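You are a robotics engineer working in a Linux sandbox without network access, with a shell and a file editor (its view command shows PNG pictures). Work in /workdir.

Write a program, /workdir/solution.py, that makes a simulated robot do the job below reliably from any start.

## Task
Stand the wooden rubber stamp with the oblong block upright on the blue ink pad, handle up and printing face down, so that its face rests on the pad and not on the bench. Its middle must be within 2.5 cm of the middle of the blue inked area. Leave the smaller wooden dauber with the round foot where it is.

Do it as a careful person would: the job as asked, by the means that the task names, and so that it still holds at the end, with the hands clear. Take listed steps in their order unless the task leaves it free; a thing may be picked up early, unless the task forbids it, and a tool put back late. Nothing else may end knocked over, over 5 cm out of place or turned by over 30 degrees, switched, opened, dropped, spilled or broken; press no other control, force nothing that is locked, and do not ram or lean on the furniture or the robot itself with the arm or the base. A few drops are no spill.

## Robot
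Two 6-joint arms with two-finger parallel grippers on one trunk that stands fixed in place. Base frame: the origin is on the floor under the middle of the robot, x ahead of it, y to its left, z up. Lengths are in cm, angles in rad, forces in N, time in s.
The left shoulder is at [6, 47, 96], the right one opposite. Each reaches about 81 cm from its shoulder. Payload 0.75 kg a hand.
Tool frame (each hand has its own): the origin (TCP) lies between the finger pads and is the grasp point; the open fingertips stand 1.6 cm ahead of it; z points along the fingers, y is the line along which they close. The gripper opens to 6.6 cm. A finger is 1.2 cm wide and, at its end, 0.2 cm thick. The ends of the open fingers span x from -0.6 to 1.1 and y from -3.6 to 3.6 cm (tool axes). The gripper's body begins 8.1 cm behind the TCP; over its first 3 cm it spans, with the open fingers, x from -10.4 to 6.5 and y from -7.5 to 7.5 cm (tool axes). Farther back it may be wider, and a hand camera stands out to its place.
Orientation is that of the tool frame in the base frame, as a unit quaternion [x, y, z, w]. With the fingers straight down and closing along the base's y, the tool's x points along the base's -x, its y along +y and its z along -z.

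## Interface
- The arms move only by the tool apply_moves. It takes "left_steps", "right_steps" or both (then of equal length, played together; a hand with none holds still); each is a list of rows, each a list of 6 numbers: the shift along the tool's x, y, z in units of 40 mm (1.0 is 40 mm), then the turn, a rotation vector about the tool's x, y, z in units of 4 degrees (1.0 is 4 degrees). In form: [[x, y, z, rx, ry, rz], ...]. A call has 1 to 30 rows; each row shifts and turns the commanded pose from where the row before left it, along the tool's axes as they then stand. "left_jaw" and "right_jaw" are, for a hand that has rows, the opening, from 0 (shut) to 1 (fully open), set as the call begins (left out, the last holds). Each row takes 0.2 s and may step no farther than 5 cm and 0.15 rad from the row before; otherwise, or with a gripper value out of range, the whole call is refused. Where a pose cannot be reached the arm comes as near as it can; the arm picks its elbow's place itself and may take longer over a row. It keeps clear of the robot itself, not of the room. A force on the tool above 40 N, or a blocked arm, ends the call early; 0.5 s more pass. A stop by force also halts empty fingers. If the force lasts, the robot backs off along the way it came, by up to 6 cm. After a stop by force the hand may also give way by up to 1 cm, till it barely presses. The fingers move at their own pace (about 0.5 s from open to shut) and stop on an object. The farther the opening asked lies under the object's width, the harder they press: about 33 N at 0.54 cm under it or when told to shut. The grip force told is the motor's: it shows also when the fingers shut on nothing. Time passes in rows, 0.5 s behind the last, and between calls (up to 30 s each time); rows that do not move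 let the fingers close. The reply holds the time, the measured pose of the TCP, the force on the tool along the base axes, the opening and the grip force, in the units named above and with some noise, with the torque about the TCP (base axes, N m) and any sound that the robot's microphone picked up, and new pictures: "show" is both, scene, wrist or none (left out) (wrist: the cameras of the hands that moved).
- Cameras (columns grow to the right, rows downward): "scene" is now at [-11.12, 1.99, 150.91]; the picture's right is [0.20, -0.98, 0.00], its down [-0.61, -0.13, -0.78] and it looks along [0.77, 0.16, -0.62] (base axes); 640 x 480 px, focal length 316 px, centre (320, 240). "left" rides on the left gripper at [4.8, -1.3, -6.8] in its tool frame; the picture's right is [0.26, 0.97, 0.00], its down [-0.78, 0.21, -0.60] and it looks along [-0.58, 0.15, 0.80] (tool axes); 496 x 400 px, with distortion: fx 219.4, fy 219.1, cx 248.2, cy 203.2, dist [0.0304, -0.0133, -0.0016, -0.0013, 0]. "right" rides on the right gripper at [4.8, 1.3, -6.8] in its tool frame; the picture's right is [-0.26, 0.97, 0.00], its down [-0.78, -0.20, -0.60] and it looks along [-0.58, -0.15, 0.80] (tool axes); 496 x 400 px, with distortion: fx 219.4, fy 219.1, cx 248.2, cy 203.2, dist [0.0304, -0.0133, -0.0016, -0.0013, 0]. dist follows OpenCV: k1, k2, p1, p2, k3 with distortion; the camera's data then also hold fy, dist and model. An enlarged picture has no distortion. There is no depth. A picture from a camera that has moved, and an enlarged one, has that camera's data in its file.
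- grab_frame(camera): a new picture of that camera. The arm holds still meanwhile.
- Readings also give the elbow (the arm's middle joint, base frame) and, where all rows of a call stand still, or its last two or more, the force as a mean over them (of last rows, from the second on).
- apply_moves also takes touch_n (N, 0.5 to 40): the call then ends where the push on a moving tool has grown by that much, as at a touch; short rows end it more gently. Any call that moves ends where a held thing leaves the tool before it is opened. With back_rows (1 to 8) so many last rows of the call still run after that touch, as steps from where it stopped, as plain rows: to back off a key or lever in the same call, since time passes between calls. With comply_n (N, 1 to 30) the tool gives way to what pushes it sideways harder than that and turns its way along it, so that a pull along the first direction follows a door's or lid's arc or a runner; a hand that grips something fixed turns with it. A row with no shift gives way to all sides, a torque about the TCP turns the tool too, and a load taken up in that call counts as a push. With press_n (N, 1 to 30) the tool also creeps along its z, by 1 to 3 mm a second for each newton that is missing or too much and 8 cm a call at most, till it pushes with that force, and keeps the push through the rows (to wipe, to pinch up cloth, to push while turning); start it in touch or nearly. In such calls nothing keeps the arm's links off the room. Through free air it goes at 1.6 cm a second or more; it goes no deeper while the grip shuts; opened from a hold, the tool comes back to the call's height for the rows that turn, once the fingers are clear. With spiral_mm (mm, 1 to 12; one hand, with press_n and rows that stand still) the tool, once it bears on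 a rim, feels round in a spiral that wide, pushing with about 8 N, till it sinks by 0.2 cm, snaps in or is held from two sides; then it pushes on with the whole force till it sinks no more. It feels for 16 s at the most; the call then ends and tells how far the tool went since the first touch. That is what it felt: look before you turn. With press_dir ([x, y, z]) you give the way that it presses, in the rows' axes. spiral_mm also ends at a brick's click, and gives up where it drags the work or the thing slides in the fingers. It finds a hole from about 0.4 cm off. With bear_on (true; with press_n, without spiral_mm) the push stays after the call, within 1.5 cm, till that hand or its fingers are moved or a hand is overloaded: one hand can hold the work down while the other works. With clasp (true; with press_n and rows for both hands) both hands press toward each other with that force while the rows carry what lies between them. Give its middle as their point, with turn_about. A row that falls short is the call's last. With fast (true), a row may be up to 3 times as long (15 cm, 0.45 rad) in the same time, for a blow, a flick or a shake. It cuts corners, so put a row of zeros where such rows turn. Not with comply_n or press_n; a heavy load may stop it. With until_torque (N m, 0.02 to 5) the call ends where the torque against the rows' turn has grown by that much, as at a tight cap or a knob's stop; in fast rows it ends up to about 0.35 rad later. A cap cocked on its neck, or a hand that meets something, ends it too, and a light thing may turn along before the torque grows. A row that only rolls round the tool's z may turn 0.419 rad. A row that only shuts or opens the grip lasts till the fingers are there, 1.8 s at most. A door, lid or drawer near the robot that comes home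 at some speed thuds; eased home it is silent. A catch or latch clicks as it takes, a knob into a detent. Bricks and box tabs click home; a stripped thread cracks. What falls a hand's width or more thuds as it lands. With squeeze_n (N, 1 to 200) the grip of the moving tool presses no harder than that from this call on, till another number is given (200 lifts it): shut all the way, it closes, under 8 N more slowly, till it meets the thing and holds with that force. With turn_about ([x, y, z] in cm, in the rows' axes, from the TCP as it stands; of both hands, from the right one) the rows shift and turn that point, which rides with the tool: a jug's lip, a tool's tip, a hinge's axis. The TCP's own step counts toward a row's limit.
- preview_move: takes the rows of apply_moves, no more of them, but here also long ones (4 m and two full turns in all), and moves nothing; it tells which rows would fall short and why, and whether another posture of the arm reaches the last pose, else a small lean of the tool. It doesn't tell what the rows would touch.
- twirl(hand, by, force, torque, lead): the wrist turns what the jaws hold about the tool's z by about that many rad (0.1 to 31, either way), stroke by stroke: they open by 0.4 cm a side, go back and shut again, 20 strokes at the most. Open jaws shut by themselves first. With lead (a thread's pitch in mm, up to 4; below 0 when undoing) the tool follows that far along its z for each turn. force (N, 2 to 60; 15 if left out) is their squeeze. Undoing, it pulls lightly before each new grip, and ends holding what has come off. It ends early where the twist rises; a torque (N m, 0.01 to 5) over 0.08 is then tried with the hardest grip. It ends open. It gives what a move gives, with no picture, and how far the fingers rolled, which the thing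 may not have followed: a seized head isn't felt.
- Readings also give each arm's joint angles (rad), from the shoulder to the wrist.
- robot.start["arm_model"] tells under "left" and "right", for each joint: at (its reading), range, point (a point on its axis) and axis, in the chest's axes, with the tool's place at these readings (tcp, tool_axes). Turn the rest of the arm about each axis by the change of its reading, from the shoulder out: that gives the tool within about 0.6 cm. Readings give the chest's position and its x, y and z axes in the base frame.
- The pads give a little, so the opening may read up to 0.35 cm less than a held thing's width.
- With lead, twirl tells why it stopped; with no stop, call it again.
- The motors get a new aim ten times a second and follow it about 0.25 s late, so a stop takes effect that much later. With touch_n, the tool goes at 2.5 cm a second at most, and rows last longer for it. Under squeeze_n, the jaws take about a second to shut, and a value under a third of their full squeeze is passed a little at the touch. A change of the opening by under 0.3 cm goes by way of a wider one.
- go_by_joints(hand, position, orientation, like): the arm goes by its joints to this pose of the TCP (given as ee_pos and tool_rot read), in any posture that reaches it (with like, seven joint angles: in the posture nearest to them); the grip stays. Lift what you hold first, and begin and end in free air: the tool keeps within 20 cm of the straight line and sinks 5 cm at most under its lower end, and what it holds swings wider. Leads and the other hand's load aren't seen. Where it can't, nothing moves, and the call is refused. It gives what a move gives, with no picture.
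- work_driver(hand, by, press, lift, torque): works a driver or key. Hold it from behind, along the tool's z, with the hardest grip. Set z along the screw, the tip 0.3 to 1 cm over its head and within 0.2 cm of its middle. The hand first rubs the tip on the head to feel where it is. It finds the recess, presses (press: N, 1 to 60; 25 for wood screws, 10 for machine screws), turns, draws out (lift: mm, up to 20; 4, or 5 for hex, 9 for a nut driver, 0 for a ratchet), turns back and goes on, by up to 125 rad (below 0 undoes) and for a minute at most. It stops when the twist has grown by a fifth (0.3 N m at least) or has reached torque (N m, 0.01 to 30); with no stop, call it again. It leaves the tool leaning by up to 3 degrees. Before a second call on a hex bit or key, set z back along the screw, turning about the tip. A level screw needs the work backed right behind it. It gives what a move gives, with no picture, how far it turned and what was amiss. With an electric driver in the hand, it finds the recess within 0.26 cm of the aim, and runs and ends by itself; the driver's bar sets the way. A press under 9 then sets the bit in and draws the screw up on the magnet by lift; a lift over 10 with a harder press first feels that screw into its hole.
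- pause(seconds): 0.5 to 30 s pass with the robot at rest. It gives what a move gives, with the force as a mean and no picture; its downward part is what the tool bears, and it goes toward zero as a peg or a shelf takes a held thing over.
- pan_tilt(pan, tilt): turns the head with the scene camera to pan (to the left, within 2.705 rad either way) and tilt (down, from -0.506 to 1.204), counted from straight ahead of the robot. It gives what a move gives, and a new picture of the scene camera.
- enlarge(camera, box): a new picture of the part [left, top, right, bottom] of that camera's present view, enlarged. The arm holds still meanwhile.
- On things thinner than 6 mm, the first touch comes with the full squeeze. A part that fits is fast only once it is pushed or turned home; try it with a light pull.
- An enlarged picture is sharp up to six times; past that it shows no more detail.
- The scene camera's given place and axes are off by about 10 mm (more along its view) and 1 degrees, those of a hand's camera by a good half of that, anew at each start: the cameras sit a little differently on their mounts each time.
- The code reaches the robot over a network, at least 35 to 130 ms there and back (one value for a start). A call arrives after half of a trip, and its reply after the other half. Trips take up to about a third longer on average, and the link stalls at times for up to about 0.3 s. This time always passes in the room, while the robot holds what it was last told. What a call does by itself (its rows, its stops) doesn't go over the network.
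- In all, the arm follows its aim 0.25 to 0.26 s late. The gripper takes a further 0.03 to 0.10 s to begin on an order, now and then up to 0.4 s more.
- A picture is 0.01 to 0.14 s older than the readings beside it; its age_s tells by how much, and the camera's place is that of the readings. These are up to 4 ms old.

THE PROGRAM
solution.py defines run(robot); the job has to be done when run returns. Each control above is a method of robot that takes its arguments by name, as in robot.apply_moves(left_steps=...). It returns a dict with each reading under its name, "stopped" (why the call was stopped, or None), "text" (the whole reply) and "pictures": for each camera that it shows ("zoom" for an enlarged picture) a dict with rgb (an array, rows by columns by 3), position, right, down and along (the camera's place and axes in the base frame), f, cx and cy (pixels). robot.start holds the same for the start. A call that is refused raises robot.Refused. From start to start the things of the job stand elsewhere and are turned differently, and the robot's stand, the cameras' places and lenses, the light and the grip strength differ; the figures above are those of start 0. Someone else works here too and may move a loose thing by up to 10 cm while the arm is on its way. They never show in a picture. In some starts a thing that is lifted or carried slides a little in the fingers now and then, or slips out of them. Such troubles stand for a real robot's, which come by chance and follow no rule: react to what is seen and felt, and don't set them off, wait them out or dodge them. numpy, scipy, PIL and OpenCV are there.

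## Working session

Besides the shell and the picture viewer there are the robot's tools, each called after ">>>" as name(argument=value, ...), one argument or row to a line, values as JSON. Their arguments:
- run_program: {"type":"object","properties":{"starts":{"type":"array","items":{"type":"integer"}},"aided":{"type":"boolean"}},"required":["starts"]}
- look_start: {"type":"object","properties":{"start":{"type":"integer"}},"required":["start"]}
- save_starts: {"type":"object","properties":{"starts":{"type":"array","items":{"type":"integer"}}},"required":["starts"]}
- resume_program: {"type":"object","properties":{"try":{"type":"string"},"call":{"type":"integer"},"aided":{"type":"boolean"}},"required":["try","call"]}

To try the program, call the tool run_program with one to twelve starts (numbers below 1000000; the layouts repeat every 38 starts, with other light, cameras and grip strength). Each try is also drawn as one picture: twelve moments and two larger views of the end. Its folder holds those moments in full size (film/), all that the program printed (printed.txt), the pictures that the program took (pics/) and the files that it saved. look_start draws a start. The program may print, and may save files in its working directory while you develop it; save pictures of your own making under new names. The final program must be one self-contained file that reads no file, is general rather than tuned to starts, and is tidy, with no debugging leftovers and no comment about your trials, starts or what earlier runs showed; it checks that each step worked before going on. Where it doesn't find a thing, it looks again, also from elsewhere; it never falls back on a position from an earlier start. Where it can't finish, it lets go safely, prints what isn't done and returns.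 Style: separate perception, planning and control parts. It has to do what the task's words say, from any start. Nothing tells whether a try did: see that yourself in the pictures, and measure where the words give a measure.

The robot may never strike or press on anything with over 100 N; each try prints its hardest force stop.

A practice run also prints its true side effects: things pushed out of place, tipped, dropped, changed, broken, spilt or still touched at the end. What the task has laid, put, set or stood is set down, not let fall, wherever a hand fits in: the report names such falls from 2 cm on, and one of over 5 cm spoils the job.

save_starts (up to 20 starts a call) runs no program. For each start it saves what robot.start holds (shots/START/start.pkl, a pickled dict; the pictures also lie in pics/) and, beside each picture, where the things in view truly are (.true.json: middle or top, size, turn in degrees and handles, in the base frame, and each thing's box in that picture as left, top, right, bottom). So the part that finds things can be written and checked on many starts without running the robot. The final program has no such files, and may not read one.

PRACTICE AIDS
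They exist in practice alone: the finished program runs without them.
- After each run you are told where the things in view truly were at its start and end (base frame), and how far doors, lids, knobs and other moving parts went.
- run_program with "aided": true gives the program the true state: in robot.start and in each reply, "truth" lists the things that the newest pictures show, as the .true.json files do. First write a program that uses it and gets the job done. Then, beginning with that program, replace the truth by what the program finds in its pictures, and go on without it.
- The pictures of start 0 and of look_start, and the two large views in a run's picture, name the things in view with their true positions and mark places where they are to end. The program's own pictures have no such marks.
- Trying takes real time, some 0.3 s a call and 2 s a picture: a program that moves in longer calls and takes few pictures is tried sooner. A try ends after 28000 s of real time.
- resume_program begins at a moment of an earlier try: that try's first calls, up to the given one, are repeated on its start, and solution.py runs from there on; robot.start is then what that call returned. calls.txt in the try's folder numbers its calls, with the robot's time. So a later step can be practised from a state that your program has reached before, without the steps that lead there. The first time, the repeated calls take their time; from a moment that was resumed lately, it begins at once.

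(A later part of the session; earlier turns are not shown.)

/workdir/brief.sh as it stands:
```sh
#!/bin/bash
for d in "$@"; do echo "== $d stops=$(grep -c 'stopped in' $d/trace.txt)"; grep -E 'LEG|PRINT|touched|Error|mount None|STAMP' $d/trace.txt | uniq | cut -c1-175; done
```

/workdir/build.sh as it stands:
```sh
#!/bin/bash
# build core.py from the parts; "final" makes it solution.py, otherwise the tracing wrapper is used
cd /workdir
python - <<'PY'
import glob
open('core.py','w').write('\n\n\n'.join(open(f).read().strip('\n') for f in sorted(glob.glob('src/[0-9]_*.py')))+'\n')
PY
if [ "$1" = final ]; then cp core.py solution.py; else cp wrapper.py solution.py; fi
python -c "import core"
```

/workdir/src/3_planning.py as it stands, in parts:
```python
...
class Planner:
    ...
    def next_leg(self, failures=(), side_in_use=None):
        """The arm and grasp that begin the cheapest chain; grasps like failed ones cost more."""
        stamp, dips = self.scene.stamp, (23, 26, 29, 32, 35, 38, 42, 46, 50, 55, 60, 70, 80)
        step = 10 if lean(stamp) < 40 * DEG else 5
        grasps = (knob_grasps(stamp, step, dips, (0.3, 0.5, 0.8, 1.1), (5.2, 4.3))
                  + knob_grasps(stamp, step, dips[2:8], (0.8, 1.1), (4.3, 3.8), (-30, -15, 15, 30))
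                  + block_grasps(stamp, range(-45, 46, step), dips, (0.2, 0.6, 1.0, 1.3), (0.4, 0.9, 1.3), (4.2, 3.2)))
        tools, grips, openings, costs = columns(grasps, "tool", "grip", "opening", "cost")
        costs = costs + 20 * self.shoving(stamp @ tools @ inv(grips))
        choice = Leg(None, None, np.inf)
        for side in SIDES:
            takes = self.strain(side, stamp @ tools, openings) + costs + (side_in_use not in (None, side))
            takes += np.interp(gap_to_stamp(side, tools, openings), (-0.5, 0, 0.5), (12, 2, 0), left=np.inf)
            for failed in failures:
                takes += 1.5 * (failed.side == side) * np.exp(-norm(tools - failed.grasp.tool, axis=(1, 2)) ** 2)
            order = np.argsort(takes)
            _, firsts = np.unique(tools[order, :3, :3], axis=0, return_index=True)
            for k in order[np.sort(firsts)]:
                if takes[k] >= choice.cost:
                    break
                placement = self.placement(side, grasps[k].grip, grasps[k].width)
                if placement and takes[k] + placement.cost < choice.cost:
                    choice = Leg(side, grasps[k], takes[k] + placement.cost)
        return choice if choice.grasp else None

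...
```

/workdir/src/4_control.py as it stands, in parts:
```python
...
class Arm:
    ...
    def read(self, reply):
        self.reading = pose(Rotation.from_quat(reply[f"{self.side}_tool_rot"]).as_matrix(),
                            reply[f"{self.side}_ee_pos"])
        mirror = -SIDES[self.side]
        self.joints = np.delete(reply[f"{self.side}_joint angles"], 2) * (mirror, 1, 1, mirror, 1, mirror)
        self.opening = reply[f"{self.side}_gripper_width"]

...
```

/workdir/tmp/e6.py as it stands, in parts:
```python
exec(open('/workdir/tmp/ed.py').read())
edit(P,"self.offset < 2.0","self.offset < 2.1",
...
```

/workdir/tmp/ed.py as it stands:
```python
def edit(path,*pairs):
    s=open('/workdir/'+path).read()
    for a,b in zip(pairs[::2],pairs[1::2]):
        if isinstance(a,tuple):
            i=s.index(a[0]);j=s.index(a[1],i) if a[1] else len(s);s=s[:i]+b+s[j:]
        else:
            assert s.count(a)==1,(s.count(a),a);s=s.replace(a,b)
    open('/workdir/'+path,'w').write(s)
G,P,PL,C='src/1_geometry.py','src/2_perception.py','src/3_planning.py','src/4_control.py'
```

```bash
cd /workdir && python - <<'E'
exec(open('/workdir/tmp/ed.py').read())
edit(PL,"(-0.5, 0, 0.5), (12, 2, 0), left=np.inf)","(-0.5, 0.25, 0.5), (14, 1.5, 0), left=np.inf)")
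E
./build.sh; cat > res.py <<'E'
"""one line per run: true end state from the trace"""
import sys,re,numpy as np
for d in sys.argv[1:]:
    t=open(d+'/trace.txt').read();S=re.findall(r'TRUE stamp (\[.*\]) (\S+) (\S+) (\S+)',t);P=re.findall(r'TRUE pad (\[.*\]) (\S+)',t)
    s,p0,p1=(np.array(eval(x)) for x in (S[-1][0],P[0][0],P[-1][0]))
    print(d[5:],(re.findall(r'scramble (\w+)',t) or [''])[0],'off %.1f tilt %s foot %s | pad moved %.1f turned %.0f | legs %d'%(np.linalg.norm((s-p1)[:2]),S[-1][2],S[-1][3],np.linalg.norm(p1-p0),(float(P[-1][1])-float(P[0][1])+180)%360-180,t.count('-- take')),[x[:26] for x in re.findall(r'Starting over: (.*)',t)])
E
```

```text
(no output)
```

>>> run_program(
  starts=[57,59,46,67,51,97,92,93,88,80,75,56],
  aided=true,
)

```text
start 57: the program ran to its end; ended at 211 s after 135 calls; force stops 0; side effects: none; picture: runs/017_start57/film.png
truly, at the start (base frame, cm): rubber stamp middle [61.8, -1.7, 86.8], turned 4.0 degrees; ink pad top [56.3, 1.8, 86.4], turned -87.0 degrees; ink pad middle [59.9, 2.0, 85.8], turned -87.0 degrees
truly, at the end (base frame, cm): rubber stamp middle [55.5, 1.9, 90.3], turned -80.0 degrees; ink pad top [56.3, 1.8, 86.4], turned -87.0 degrees; surface plate middle [63.0, -22.3, 86.5], turned -90.0 degrees
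truly, parts that move: vice jaw slides from 0 (shut) to 80 (open) mm: -0 at the start, -0 to -0 on the way, -0 at the end; vice screw bar turns from 0 (shut) to 200 (open) degrees: -0 at the start, -0 to -0 on the way, -0 at the end
Done: the stamp stands on the pad, 0.6 cm from the middle of the ink.

start 59: the program ran to its end; ended at 240 s after 149 calls; force stops 0; side effects: none; picture: runs/017_start59/film.png
truly, at the start (base frame, cm): rubber stamp middle [68.0, -4.4, 87.1], turned -5.0 degrees; ink pad top [59.0, -4.7, 86.4], turned -62.0 degrees; ink pad middle [62.2, -3.0, 85.8], turned -62.0 degrees
truly, at the end (base frame, cm): rubber stamp middle [57.7, -4.9, 90.3], turned -51.0 degrees; ink pad top [57.9, -3.9, 86.4], turned -53.0 degrees
truly, parts that move: vice jaw slides from 0 (shut) to 80 (open) mm: -0 at the start, -0 to -0 on the way, -0 at the end; vice screw bar turns from 0 (shut) to 200 (open) degrees: -0 at the start, -0 to -0 on the way, -0 at the end
Starting over: the hand does not get to the stamp.
Starting over: TEST drop.
Done: the stamp stands on the pad, 1.1 cm from the middle of the ink.

start 46: the program ran to its end; ended at 139 s after 88 calls; force stops 0; side effects: none; picture: runs/017_start46/film.png
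truly, at the start (base frame, cm): rubber stamp middle [62.0, -5.9, 86.6], turned 0.0 degrees; ink pad top [61.2, 15.4, 86.4], turned -179.0 degrees; ink pad middle [61.3, 11.8, 85.8], turned -179.0 degrees
truly, at the end (base frame, cm): rubber stamp middle [60.2, 14.4, 90.3], turned -10.0 degrees; ink pad top [61.2, 15.4, 86.4], turned -179.0 degrees; surface plate middle [63.0, -26.0, 86.5], turned -90.0 degrees
truly, parts that move: pulse button slides from 0 (shut) to 4 (open) mm: -0 at the start, -0 to -0 on the way, -0 at the end
Done: the stamp stands on the pad, 1.2 cm from the middle of the ink.

start 67: the program ran to its end; ended at 195 s after 125 calls; force stops 0; side effects: none; picture: runs/017_start67/film.png
truly, at the start (base frame, cm): rubber stamp middle [59.3, -6.0, 86.6], turned 0.0 degrees; ink pad top [53.4, 4.3, 86.4], turned 4.0 degrees; ink pad middle [53.1, 7.9, 85.8], turned 4.0 degrees
truly, at the end (base frame, cm): rubber stamp middle [52.6, 3.8, 90.3], turned 163.0 degrees; ink pad top [53.5, 4.2, 86.4], turned 3.0 degrees; surface plate middle [60.3, -26.0, 86.5], turned -90.0 degrees
truly, parts that move: pulse button slides from 0 (shut) to 4 (open) mm: -0 at the start, -0 to -0 on the way, -0 at the end; demagnetizer switch turns from 0 (shut) to 60 (open) degrees: 0 at the start, 0 to 0 on the way, 0 at the end
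Starting over: TEST drop.
Starting over: the stamp is not where it was.
Starting over: the stamp is not where it was.
Starting over: the stamp is not where it was.
Done: the stamp stands on the pad, 0.7 cm from the middle of the ink.

start 51: the program ran to its end; ended at 229 s after 155 calls; force stops 0; side effects: none; picture: runs/017_start51/film.png
truly, at the start (base frame, cm): rubber stamp middle [67.0, -5.0, 86.8], turned 1.0 degrees; ink pad top [59.8, -2.4, 86.4], turned -77.0 degrees; ink pad middle [63.3, -1.6, 85.8], turned -77.0 degrees
truly, at the end (base frame, cm): rubber stamp middle [60.2, -1.8, 90.3], turned -73.0 degrees; ink pad top [60.1, -2.1, 86.4], turned -77.0 degrees
truly, parts that move: vice jaw slides from 0 (shut) to 80 (open) mm: -0 at the start, -0 to -0 on the way, -0 at the end; vice screw bar turns from 0 (shut) to 200 (open) degrees: -0 at the start, -0 to -0 on the way, -0 at the end
Starting over: the stamp is not where it was.
Done: the stamp stands on the pad, 0.5 cm from the middle of the ink.

start 97: the program ran to its end; ended at 117 s after 72 calls; force stops 0; side effects: stamp was dropped, not set down; rubber stamp was let fall 7 cm into its place; picture: runs/017_start97/film.png
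truly, at the start (base frame, cm): rubber stamp middle [68.0, -4.4, 87.1], turned -5.0 degrees; ink pad top [59.0, -4.7, 86.4], turned -62.0 degrees; ink pad middle [62.2, -3.0, 85.8], turned -62.0 degrees
truly, at the end (base frame, cm): rubber stamp middle [74.8, -10.1, 87.2], turned -164.0 degrees; ink pad top [57.5, -3.2, 86.4], turned -45.0 degrees
Starting over: TEST drop.
Starting over: stopped in row 25 (right hand): the held thing left the tool; the commanded pose is now the measured one.
Not done: the stamp could not be stood on the middle of the ink pad.

start 92: the program ran to its end; ended at 199 s after 129 calls; force stops 0; side effects: none; picture: runs/017_start92/film.png
truly, at the start (base frame, cm): rubber stamp middle [58.0, -13.2, 86.8], turned -4.0 degrees; ink pad top [52.1, -3.9, 86.4], turned -129.0 degrees; ink pad middle [54.9, -6.2, 85.8], turned -129.0 degrees; surface plate middle [58.4, -26.0, 86.5], turned -90.0 degrees
truly, at the end (base frame, cm): rubber stamp middle [51.6, -4.5, 90.3], turned -107.0 degrees; ink pad top [52.1, -3.9, 86.4], turned -129.0 degrees; surface plate middle [58.4, -26.0, 86.5], turned -90.0 degrees
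truly, parts that move: vice jaw slides from 0 (shut) to 80 (open) mm: -0 at the start, -0 to -0 on the way, -0 at the end; vice screw bar turns from 0 (shut) to 200 (open) degrees: -0 at the start, -0 to -0 on the way, -0 at the end
Starting over: TEST drop.
Done: the stamp stands on the pad, 0.7 cm from the middle of the ink.

start 93: the program ran to its end; ended at 146 s after 87 calls; force stops 2, the hardest at 40 N; side effects: none; picture: runs/017_start93/film.png
truly, at the start (base frame, cm): rubber stamp middle [57.2, -11.8, 86.6], turned 1.0 degrees; ink pad top [56.6, -2.0, 86.4], turned -99.0 degrees; ink pad middle [60.2, -2.6, 85.8], turned -99.0 degrees; surface plate middle [58.2, -31.0, 86.5], turned -90.0 degrees
truly, at the end (base frame, cm): rubber stamp middle [56.6, -1.9, 90.3], turned -66.0 degrees; ink pad top [56.6, -2.0, 86.4], turned -99.0 degrees; surface plate middle [58.2, -31.0, 86.5], turned -90.0 degrees
truly, parts that move: vice jaw slides from 0 (shut) to 80 (open) mm: -0 at the start, -0 to -0 on the way, -0 at the end; vice screw bar turns from 0 (shut) to 200 (open) degrees: -0 at the start, -0 to -0 on the way, -0 at the end
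Starting over: TEST drop.
Done: the stamp stands on the pad, 0.2 cm from the middle of the ink.

start 88: the program ran to its end; ended at 146 s after 94 calls; force stops 2, the hardest at 40 N; side effects: none; picture: runs/017_start88/film.png
truly, at the start (base frame, cm): rubber stamp middle [58.2, -11.0, 86.6], turned 0.0 degrees; ink pad top [58.1, 9.3, 86.4], turned -163.0 degrees; ink pad middle [59.2, 5.9, 85.8], turned -163.0 degrees; surface plate middle [59.2, -31.0, 86.5], turned -90.0 degrees
truly, at the end (base frame, cm): rubber stamp middle [57.7, 9.5, 90.3], turned -147.0 degrees; ink pad top [58.1, 9.3, 86.4], turned -163.0 degrees; surface plate middle [59.2, -31.0, 86.5], turned -90.0 degrees
Starting over: TEST drop.
Done: the stamp stands on the pad, 0.3 cm from the middle of the ink.

start 80: the program ran to its end; ended at 149 s after 89 calls; force stops 0; side effects: none; picture: runs/017_start80/film.png
truly, at the start (base frame, cm): rubber stamp middle [62.0, -7.2, 86.6], turned 0.0 degrees; ink pad top [58.3, 15.6, 86.4], turned -147.0 degrees; ink pad middle [60.3, 12.6, 85.8], turned -147.0 degrees
truly, at the end (base frame, cm): rubber stamp middle [58.1, 15.2, 90.3], turned -147.0 degrees; ink pad top [58.3, 15.6, 86.4], turned -147.0 degrees; surface plate middle [63.0, -27.2, 86.5], turned -90.0 degrees
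truly, parts that move: demagnetizer switch turns from 0 (shut) to 60 (open) degrees: 0 at the start, 0 to 0 on the way, 0 at the end
Starting over: TEST drop.
Done: the stamp stands on the pad, 0.3 cm from the middle of the ink.

start 75: the program ran to its end; ended at 133 s after 84 calls; force stops 0; side effects: none; picture: runs/017_start75/film.png
truly, at the start (base frame, cm): rubber stamp middle [67.0, -3.3, 86.6], turned 0.0 degrees; ink pad top [66.2, 18.3, 86.4], turned 153.0 degrees; ink pad middle [64.6, 15.1, 85.8], turned 153.0 degrees
truly, at the end (base frame, cm): rubber stamp middle [66.2, 18.6, 90.3], turned -56.0 degrees; ink pad top [66.2, 18.3, 86.4], turned 153.0 degrees
Starting over: TEST drop.
Done: the stamp stands on the pad, 0.5 cm from the middle of the ink.

start 56: the program ran to its end; ended at 226 s after 135 calls; force stops 6, the hardest at 40 N; side effects: stamp was dropped, not set down; rubber stamp was let fall 5 cm into its place; picture: runs/017_start56/film.png
truly, at the start (base frame, cm): rubber stamp middle [69.1, -1.0, 86.6], turned 0.0 degrees; ink pad top [66.8, 16.8, 86.4], turned -148.0 degrees
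truly, at the end (base frame, cm): rubber stamp middle [76.5, -2.6, 86.6], turned -31.0 degrees; ink pad top [66.8, 16.8, 86.4], turned -148.0 degrees
Starting over: TEST drop.
Starting over: the hand does not get to the stamp.
Starting over: the stamp is not where it was.
Starting over: the hand does not get to the stamp.
Starting over: the hand does not get to the stamp.
Not done: the stamp could not be stood on the middle of the ink pad.
```

```bash
cd /workdir && python res.py runs/017_*; ./brief.sh runs/017_start{97,56,67} | cut -c1-150 | grep -v 'LEG none'; for s in 97 56; do echo "-- $s"; grep -v 'err \[\|slack' runs/017_start$s/trace.txt | grep -B7 'TEST drop\|over: stopped' | cut -c1-150; done
```

```text
017_start46 off off 1.4 tilt 0 foot 86.4 | pad moved 0.0 turned 0 | legs 2 []
017_start51 off off 0.3 tilt 0 foot 86.4 | pad moved 0.4 turned 0 | legs 3 ['the stamp is not where it ']
017_start56 plate off 21.7 tilt 89 foot 84.9 | pad moved 0.0 turned 0 | legs 1 ['TEST drop.', 'the hand does not get to t', 'the stamp is not where it ', 'the hand does not get to t', 'the hand does not get to t']
017_start57 off off 0.8 tilt 0 foot 86.4 | pad moved 0.0 turned 0 | legs 3 []
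017_start59 pad off 1.0 tilt 0 foot 86.4 | pad moved 1.4 turned 9 | legs 3 ['the hand does not get to t', 'TEST drop.']
017_start67 way off 1.0 tilt 0 foot 86.4 | pad moved 0.1 turned -1 | legs 2 ['TEST drop.', 'the stamp is not where it ', 'the stamp is not where it ', 'the stamp is not where it ']
017_start75 plate off 0.3 tilt 0 foot 86.4 | pad moved 0.0 turned 0 | legs 2 ['TEST drop.']
017_start80 way off 0.4 tilt 0 foot 86.4 | pad moved 0.0 turned 0 | legs 2 ['TEST drop.']
017_start88 plate off 0.4 tilt 0 foot 86.4 | pad moved 0.0 turned 0 | legs 2 ['TEST drop.']
017_start92 plate off 0.8 tilt 0 foot 86.4 | pad moved 0.0 turned 0 | legs 3 ['TEST drop.']
017_start93 way off 0.1 tilt 0 foot 86.4 | pad moved 0.0 turned 0 | legs 2 ['TEST drop.']
017_start97 plate off 18.6 tilt 108 foot 83.1 | pad moved 2.1 turned 17 | legs 2 ['TEST drop.', 'stopped in row 25 (right h']
== runs/017_start97 stops=2
PRINT scramble plate
  STAMP match 0.910 mid [70.81 -4.51 87.73] yaw -3 tilt 92 roll -13
  LEG right block cost 10.8 (grasp 3.9) open 4.2 [67.93 -7.73 90.04] az30 dip41 roll7 -> relay [ 59.89 -43.47  88.75] az45 dip29 roll0 [0.8s]
  LEG right block cost 10.4 (grasp 3.9) open 4.2 [67.93 -7.73 90.04] az30 dip41 roll7 -> relay [ 59.89 -43.47  88.75] az45 dip29 roll0 [0.8s]
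PRINT Starting over: TEST drop.
  STAMP match 0.852 mid [ 69.51 -20.78  88.2 ] yaw 43 tilt 109 roll -71
  LEG right knob cost 2.6 (grasp 0.6) open 5.2 [ 63.45 -17.94  91.2 ] az-27 dip35 roll-0 -> PAD [59.26 -3.41 93.55] az25 dip33 roll157 [0.6s]
  LEG right knob cost 2.9 (grasp 0.1) open 5.2 [ 63.54 -17.91  91.23] az-42 dip42 roll-0 -> PAD [59.17 -3.01 93.5 ] az-15 dip29 roll175 [0.7s]
PRINT Starting over: stopped in row 25 (right hand): the held thing left the tool; the commanded pose is now the measured one.
  STAMP match 0.701 mid [ 77.13 -10.35  88.25] yaw -74 tilt 109 roll -71
PRINT Not done: the stamp could not be stood on the middle of the ink pad.
== runs/017_start56 stops=6
PRINT scramble plate
  STAMP match 0.894 mid [69.06  0.4  88.75] yaw 1 tilt 90 roll -0
  LEG right block cost 9.1 (grasp 2.0) open 4.2 [66.   -2.94 89.56] az21 dip38 roll-0 -> relay [61.81 -4.24 89.55] az30 dip38 roll0 [0.8s]
  LEG right block cost 7.3 (grasp 0.7) open 4.2 [66.39 -2.78 89.27] az16 dip42 roll0 -> relay [63.24 -4.11 89.26] az45 dip42 roll-0 [0.8s]
PRINT Starting over: TEST drop.
  STAMP match 0.879 mid [76.49 -1.15 88.78] yaw -30 tilt 90 roll -0
  LEG right block cost 30.8 (grasp 8.4) open 4.2 [71.86 -2.83 90.63] az15 dip38 roll0 -> relay [62.73 -4.63 90.63] az45 dip38 roll-0 [0.8s]
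PRINT Starting over: the hand does not get to the stamp.
  STAMP match 0.880 mid [76.52 -1.15 88.76] yaw -30 tilt 90 roll -0
  LEG right block cost 32.2 (grasp 8.4) open 4.2 [71.89 -2.83 90.61] az15 dip38 roll0 -> relay [62.73 -4.63 90.62] az45 dip38 roll-0 [0.8s]
PRINT Starting over: the stamp is not where it was.
  STAMP match 0.884 mid [76.53 -1.15 88.76] yaw -30 tilt 90 roll 0
  LEG right block cost 35.2 (grasp 5.3) open 4.2 [72.19 -2.7  90.36] az10 dip38 roll0 -> relay [62.95 -4.41 90.36] az45 dip38 roll-0 [0.7s]
PRINT Starting over: the hand does not get to the stamp.
  STAMP match 0.885 mid [76.53 -1.15 88.75] yaw -30 tilt 90 roll -0
  LEG right block cost 35.6 (grasp 8.4) open 4.2 [71.9  -2.84 90.6 ] az15 dip38 roll0 -> relay [62.73 -4.63 90.61] az45 dip38 roll-0 [0.8s]
PRINT Starting over: the hand does not get to the stamp.
  STAMP match 0.876 mid [76.54 -1.15 88.75] yaw -30 tilt 90 roll 0
PRINT Not done: the stamp could not be stood on the middle of the ink pad.
== runs/017_start67 stops=0
PRINT scramble way
  STAMP match 0.895 mid [59.55 -5.94 86.3 ] yaw -1 tilt 90 roll -0
  LEG left knob cost 4.4 (grasp 1.9) open 5.2 [59.36 -3.24 87.01] az-61 dip42 roll0 -> PAD [53.65  5.22 92.68] az-95 dip40 roll139 [1.1s]
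  LEG left knob cost 6.0 (grasp 2.5) open 5.2 [59.33 -3.26 87.01] az-56 dip42 roll0 -> PAD [53.68  5.23 92.66] az-99 dip38 roll133 [1.1s]
PRINT Starting over: TEST drop.
  STAMP match 0.796 mid [58.48 13.57 87.32] yaw 28 tilt 103 roll -74
  LEG left knob cost 0.1 (grasp 0.1) open 5.2 [57.33 15.69 87.32] az-62 dip50 roll0 -> PAD [53.17  4.49 92.31] az4 dip27 roll180 [0.3s]
PRINT Starting over: the stamp is not where it was.
  STAMP match 0.796 mid [58.39 13.55 87.4 ] yaw 28 tilt 103 roll -74
  LEG left knob cost 1.4 (grasp 0.0) open 5.2 [57.28 15.62 87.23] az-62 dip38 roll0 -> PAD [53.28  4.5  92.37] az4 dip39 roll-180 [0.3s]
PRINT Starting over: the stamp is not where it was.
  STAMP match 0.796 mid [58.5  13.57 87.31] yaw 28 tilt 103 roll -74
  LEG left knob cost 2.8 (grasp 0.5) open 5.2 [57.13 15.99 87.42] az-57 dip35 roll0 -> PAD [53.    4.52 92.62] az-1 dip42 roll173 [0.6s]
PRINT Starting over: the stamp is not where it was.
  STAMP match 0.791 mid [58.44 13.56 87.36] yaw 28 tilt 103 roll -74
  LEG left knob cost 3.8 (grasp 0.4) open 5.2 [57.33 15.69 87.36] az-77 dip50 roll-0 -> PAD [53.13  4.5  92.35] az9 dip26 roll-164 [0.6s]
  LEG left knob cost 3.8 (grasp 0.4) open 5.2 [57.33 15.69 87.36] az-77 dip50 roll-0 -> PAD [53.13  4.5  92.35] az9 dip26 roll-164 [0.8s]
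    touched at 0.47
  STAMP match 0.934 mid [53.04  3.98 90.14] yaw 163 tilt 0 roll 0
PRINT Done: the stamp stands on the pad, 0.7 cm from the middle of the ink.
-- 97
    held#34 match 0.848 pinch [ 2.31 -0.08  0.77] twist [ 7.84 19.76 -8.25]
    placement relay cost 9.1 [ 59.96 -43.47  92.16] az46 dip27 roll2; stamp mid [ 59.33 -40.3   87.57] yaw 44 tilt 99 roll -17
      #35 t53.1 r rows15 p[66.31, -25.15, 99.61] F[24  7  0] w1.29/33 
      TRUE stamp [64.7, -22.7, 95.4] 40.0 89 91.9
      #36 t54.9 r rows4 p[66.24, -25.27, 99.66] F[18  6 -1] w4.50/0 
      TRUE stamp [63.7, -19.8, 90.2] -44.0 108 86.1
      #37 t56.7 r rows4 p[66.22, -25.3, 99.68] F[22  5  1] w0.00/26 
PRINT Starting over: TEST drop.
--
    placement PAD cost 2.3 [59.25 -3.11 93.62] az-10 dip29 roll175; stamp mid [59.7  -3.13 91.14] yaw -6 tilt 0 roll -0
      #61 t98.2 r rows17 p[63.91, -15.77, 94.98] F[15 14 -3] w2.73/32 
      TRUE stamp [65.1, -14.2, 95.4] -65.0 98 91.7
    held#62 match 0.916 pinch [ 0.03 -0.08  0.56] twist [ 0.   -0.04 -0.14]
    placement PAD cost 2.3 [59.19 -3.12 93.69] az-10 dip29 roll175; stamp mid [59.7  -3.13 91.14] yaw -6 tilt 0 roll -0
      #63 t104.0 r rows30 p[64.0, -9.82, 96.78] F[9 8 2] w0.00/25 ['stopped in row 25 (right hand): the held thing left the tool; the commanded pose i
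      TRUE stamp [74.8, -10.1, 87.2] -164.0 108 83.1
PRINT Starting over: stopped in row 25 (right hand): the held thing left the tool; the commanded pose is now the measured one.
-- 56
    held#29 match 0.953 pinch [-0.04 -0.1   0.63] twist [ 0.12  0.13 -0.31]
    placement relay cost 4.9 [62.99 -4.23 89.32] az45 dip42 roll0; stamp mid [63.    0.   88.75] yaw 45 tilt 90 roll -0
      #30 t44.5 r rows15 p[68.07, -3.91, 91.29] F[-4 -4 -4] w1.66/30 ['right hand out of reach, approached as far as the arm can: row 1 (row 1: joint 
      TRUE stamp [69.2, -0.1, 91.1] 14.0 88 89.3
      #31 t46.1 r rows4 p[68.23, -3.87, 93.39] F[-4 -6  2] w4.48/0 
      TRUE stamp [76.5, -2.6, 86.6] -31.0 89 84.9
      #32 t47.7 r rows4 p[68.14, -3.93, 92.12] F[-5 -4 -2] w0.00/23 
PRINT Starting over: TEST drop.
```

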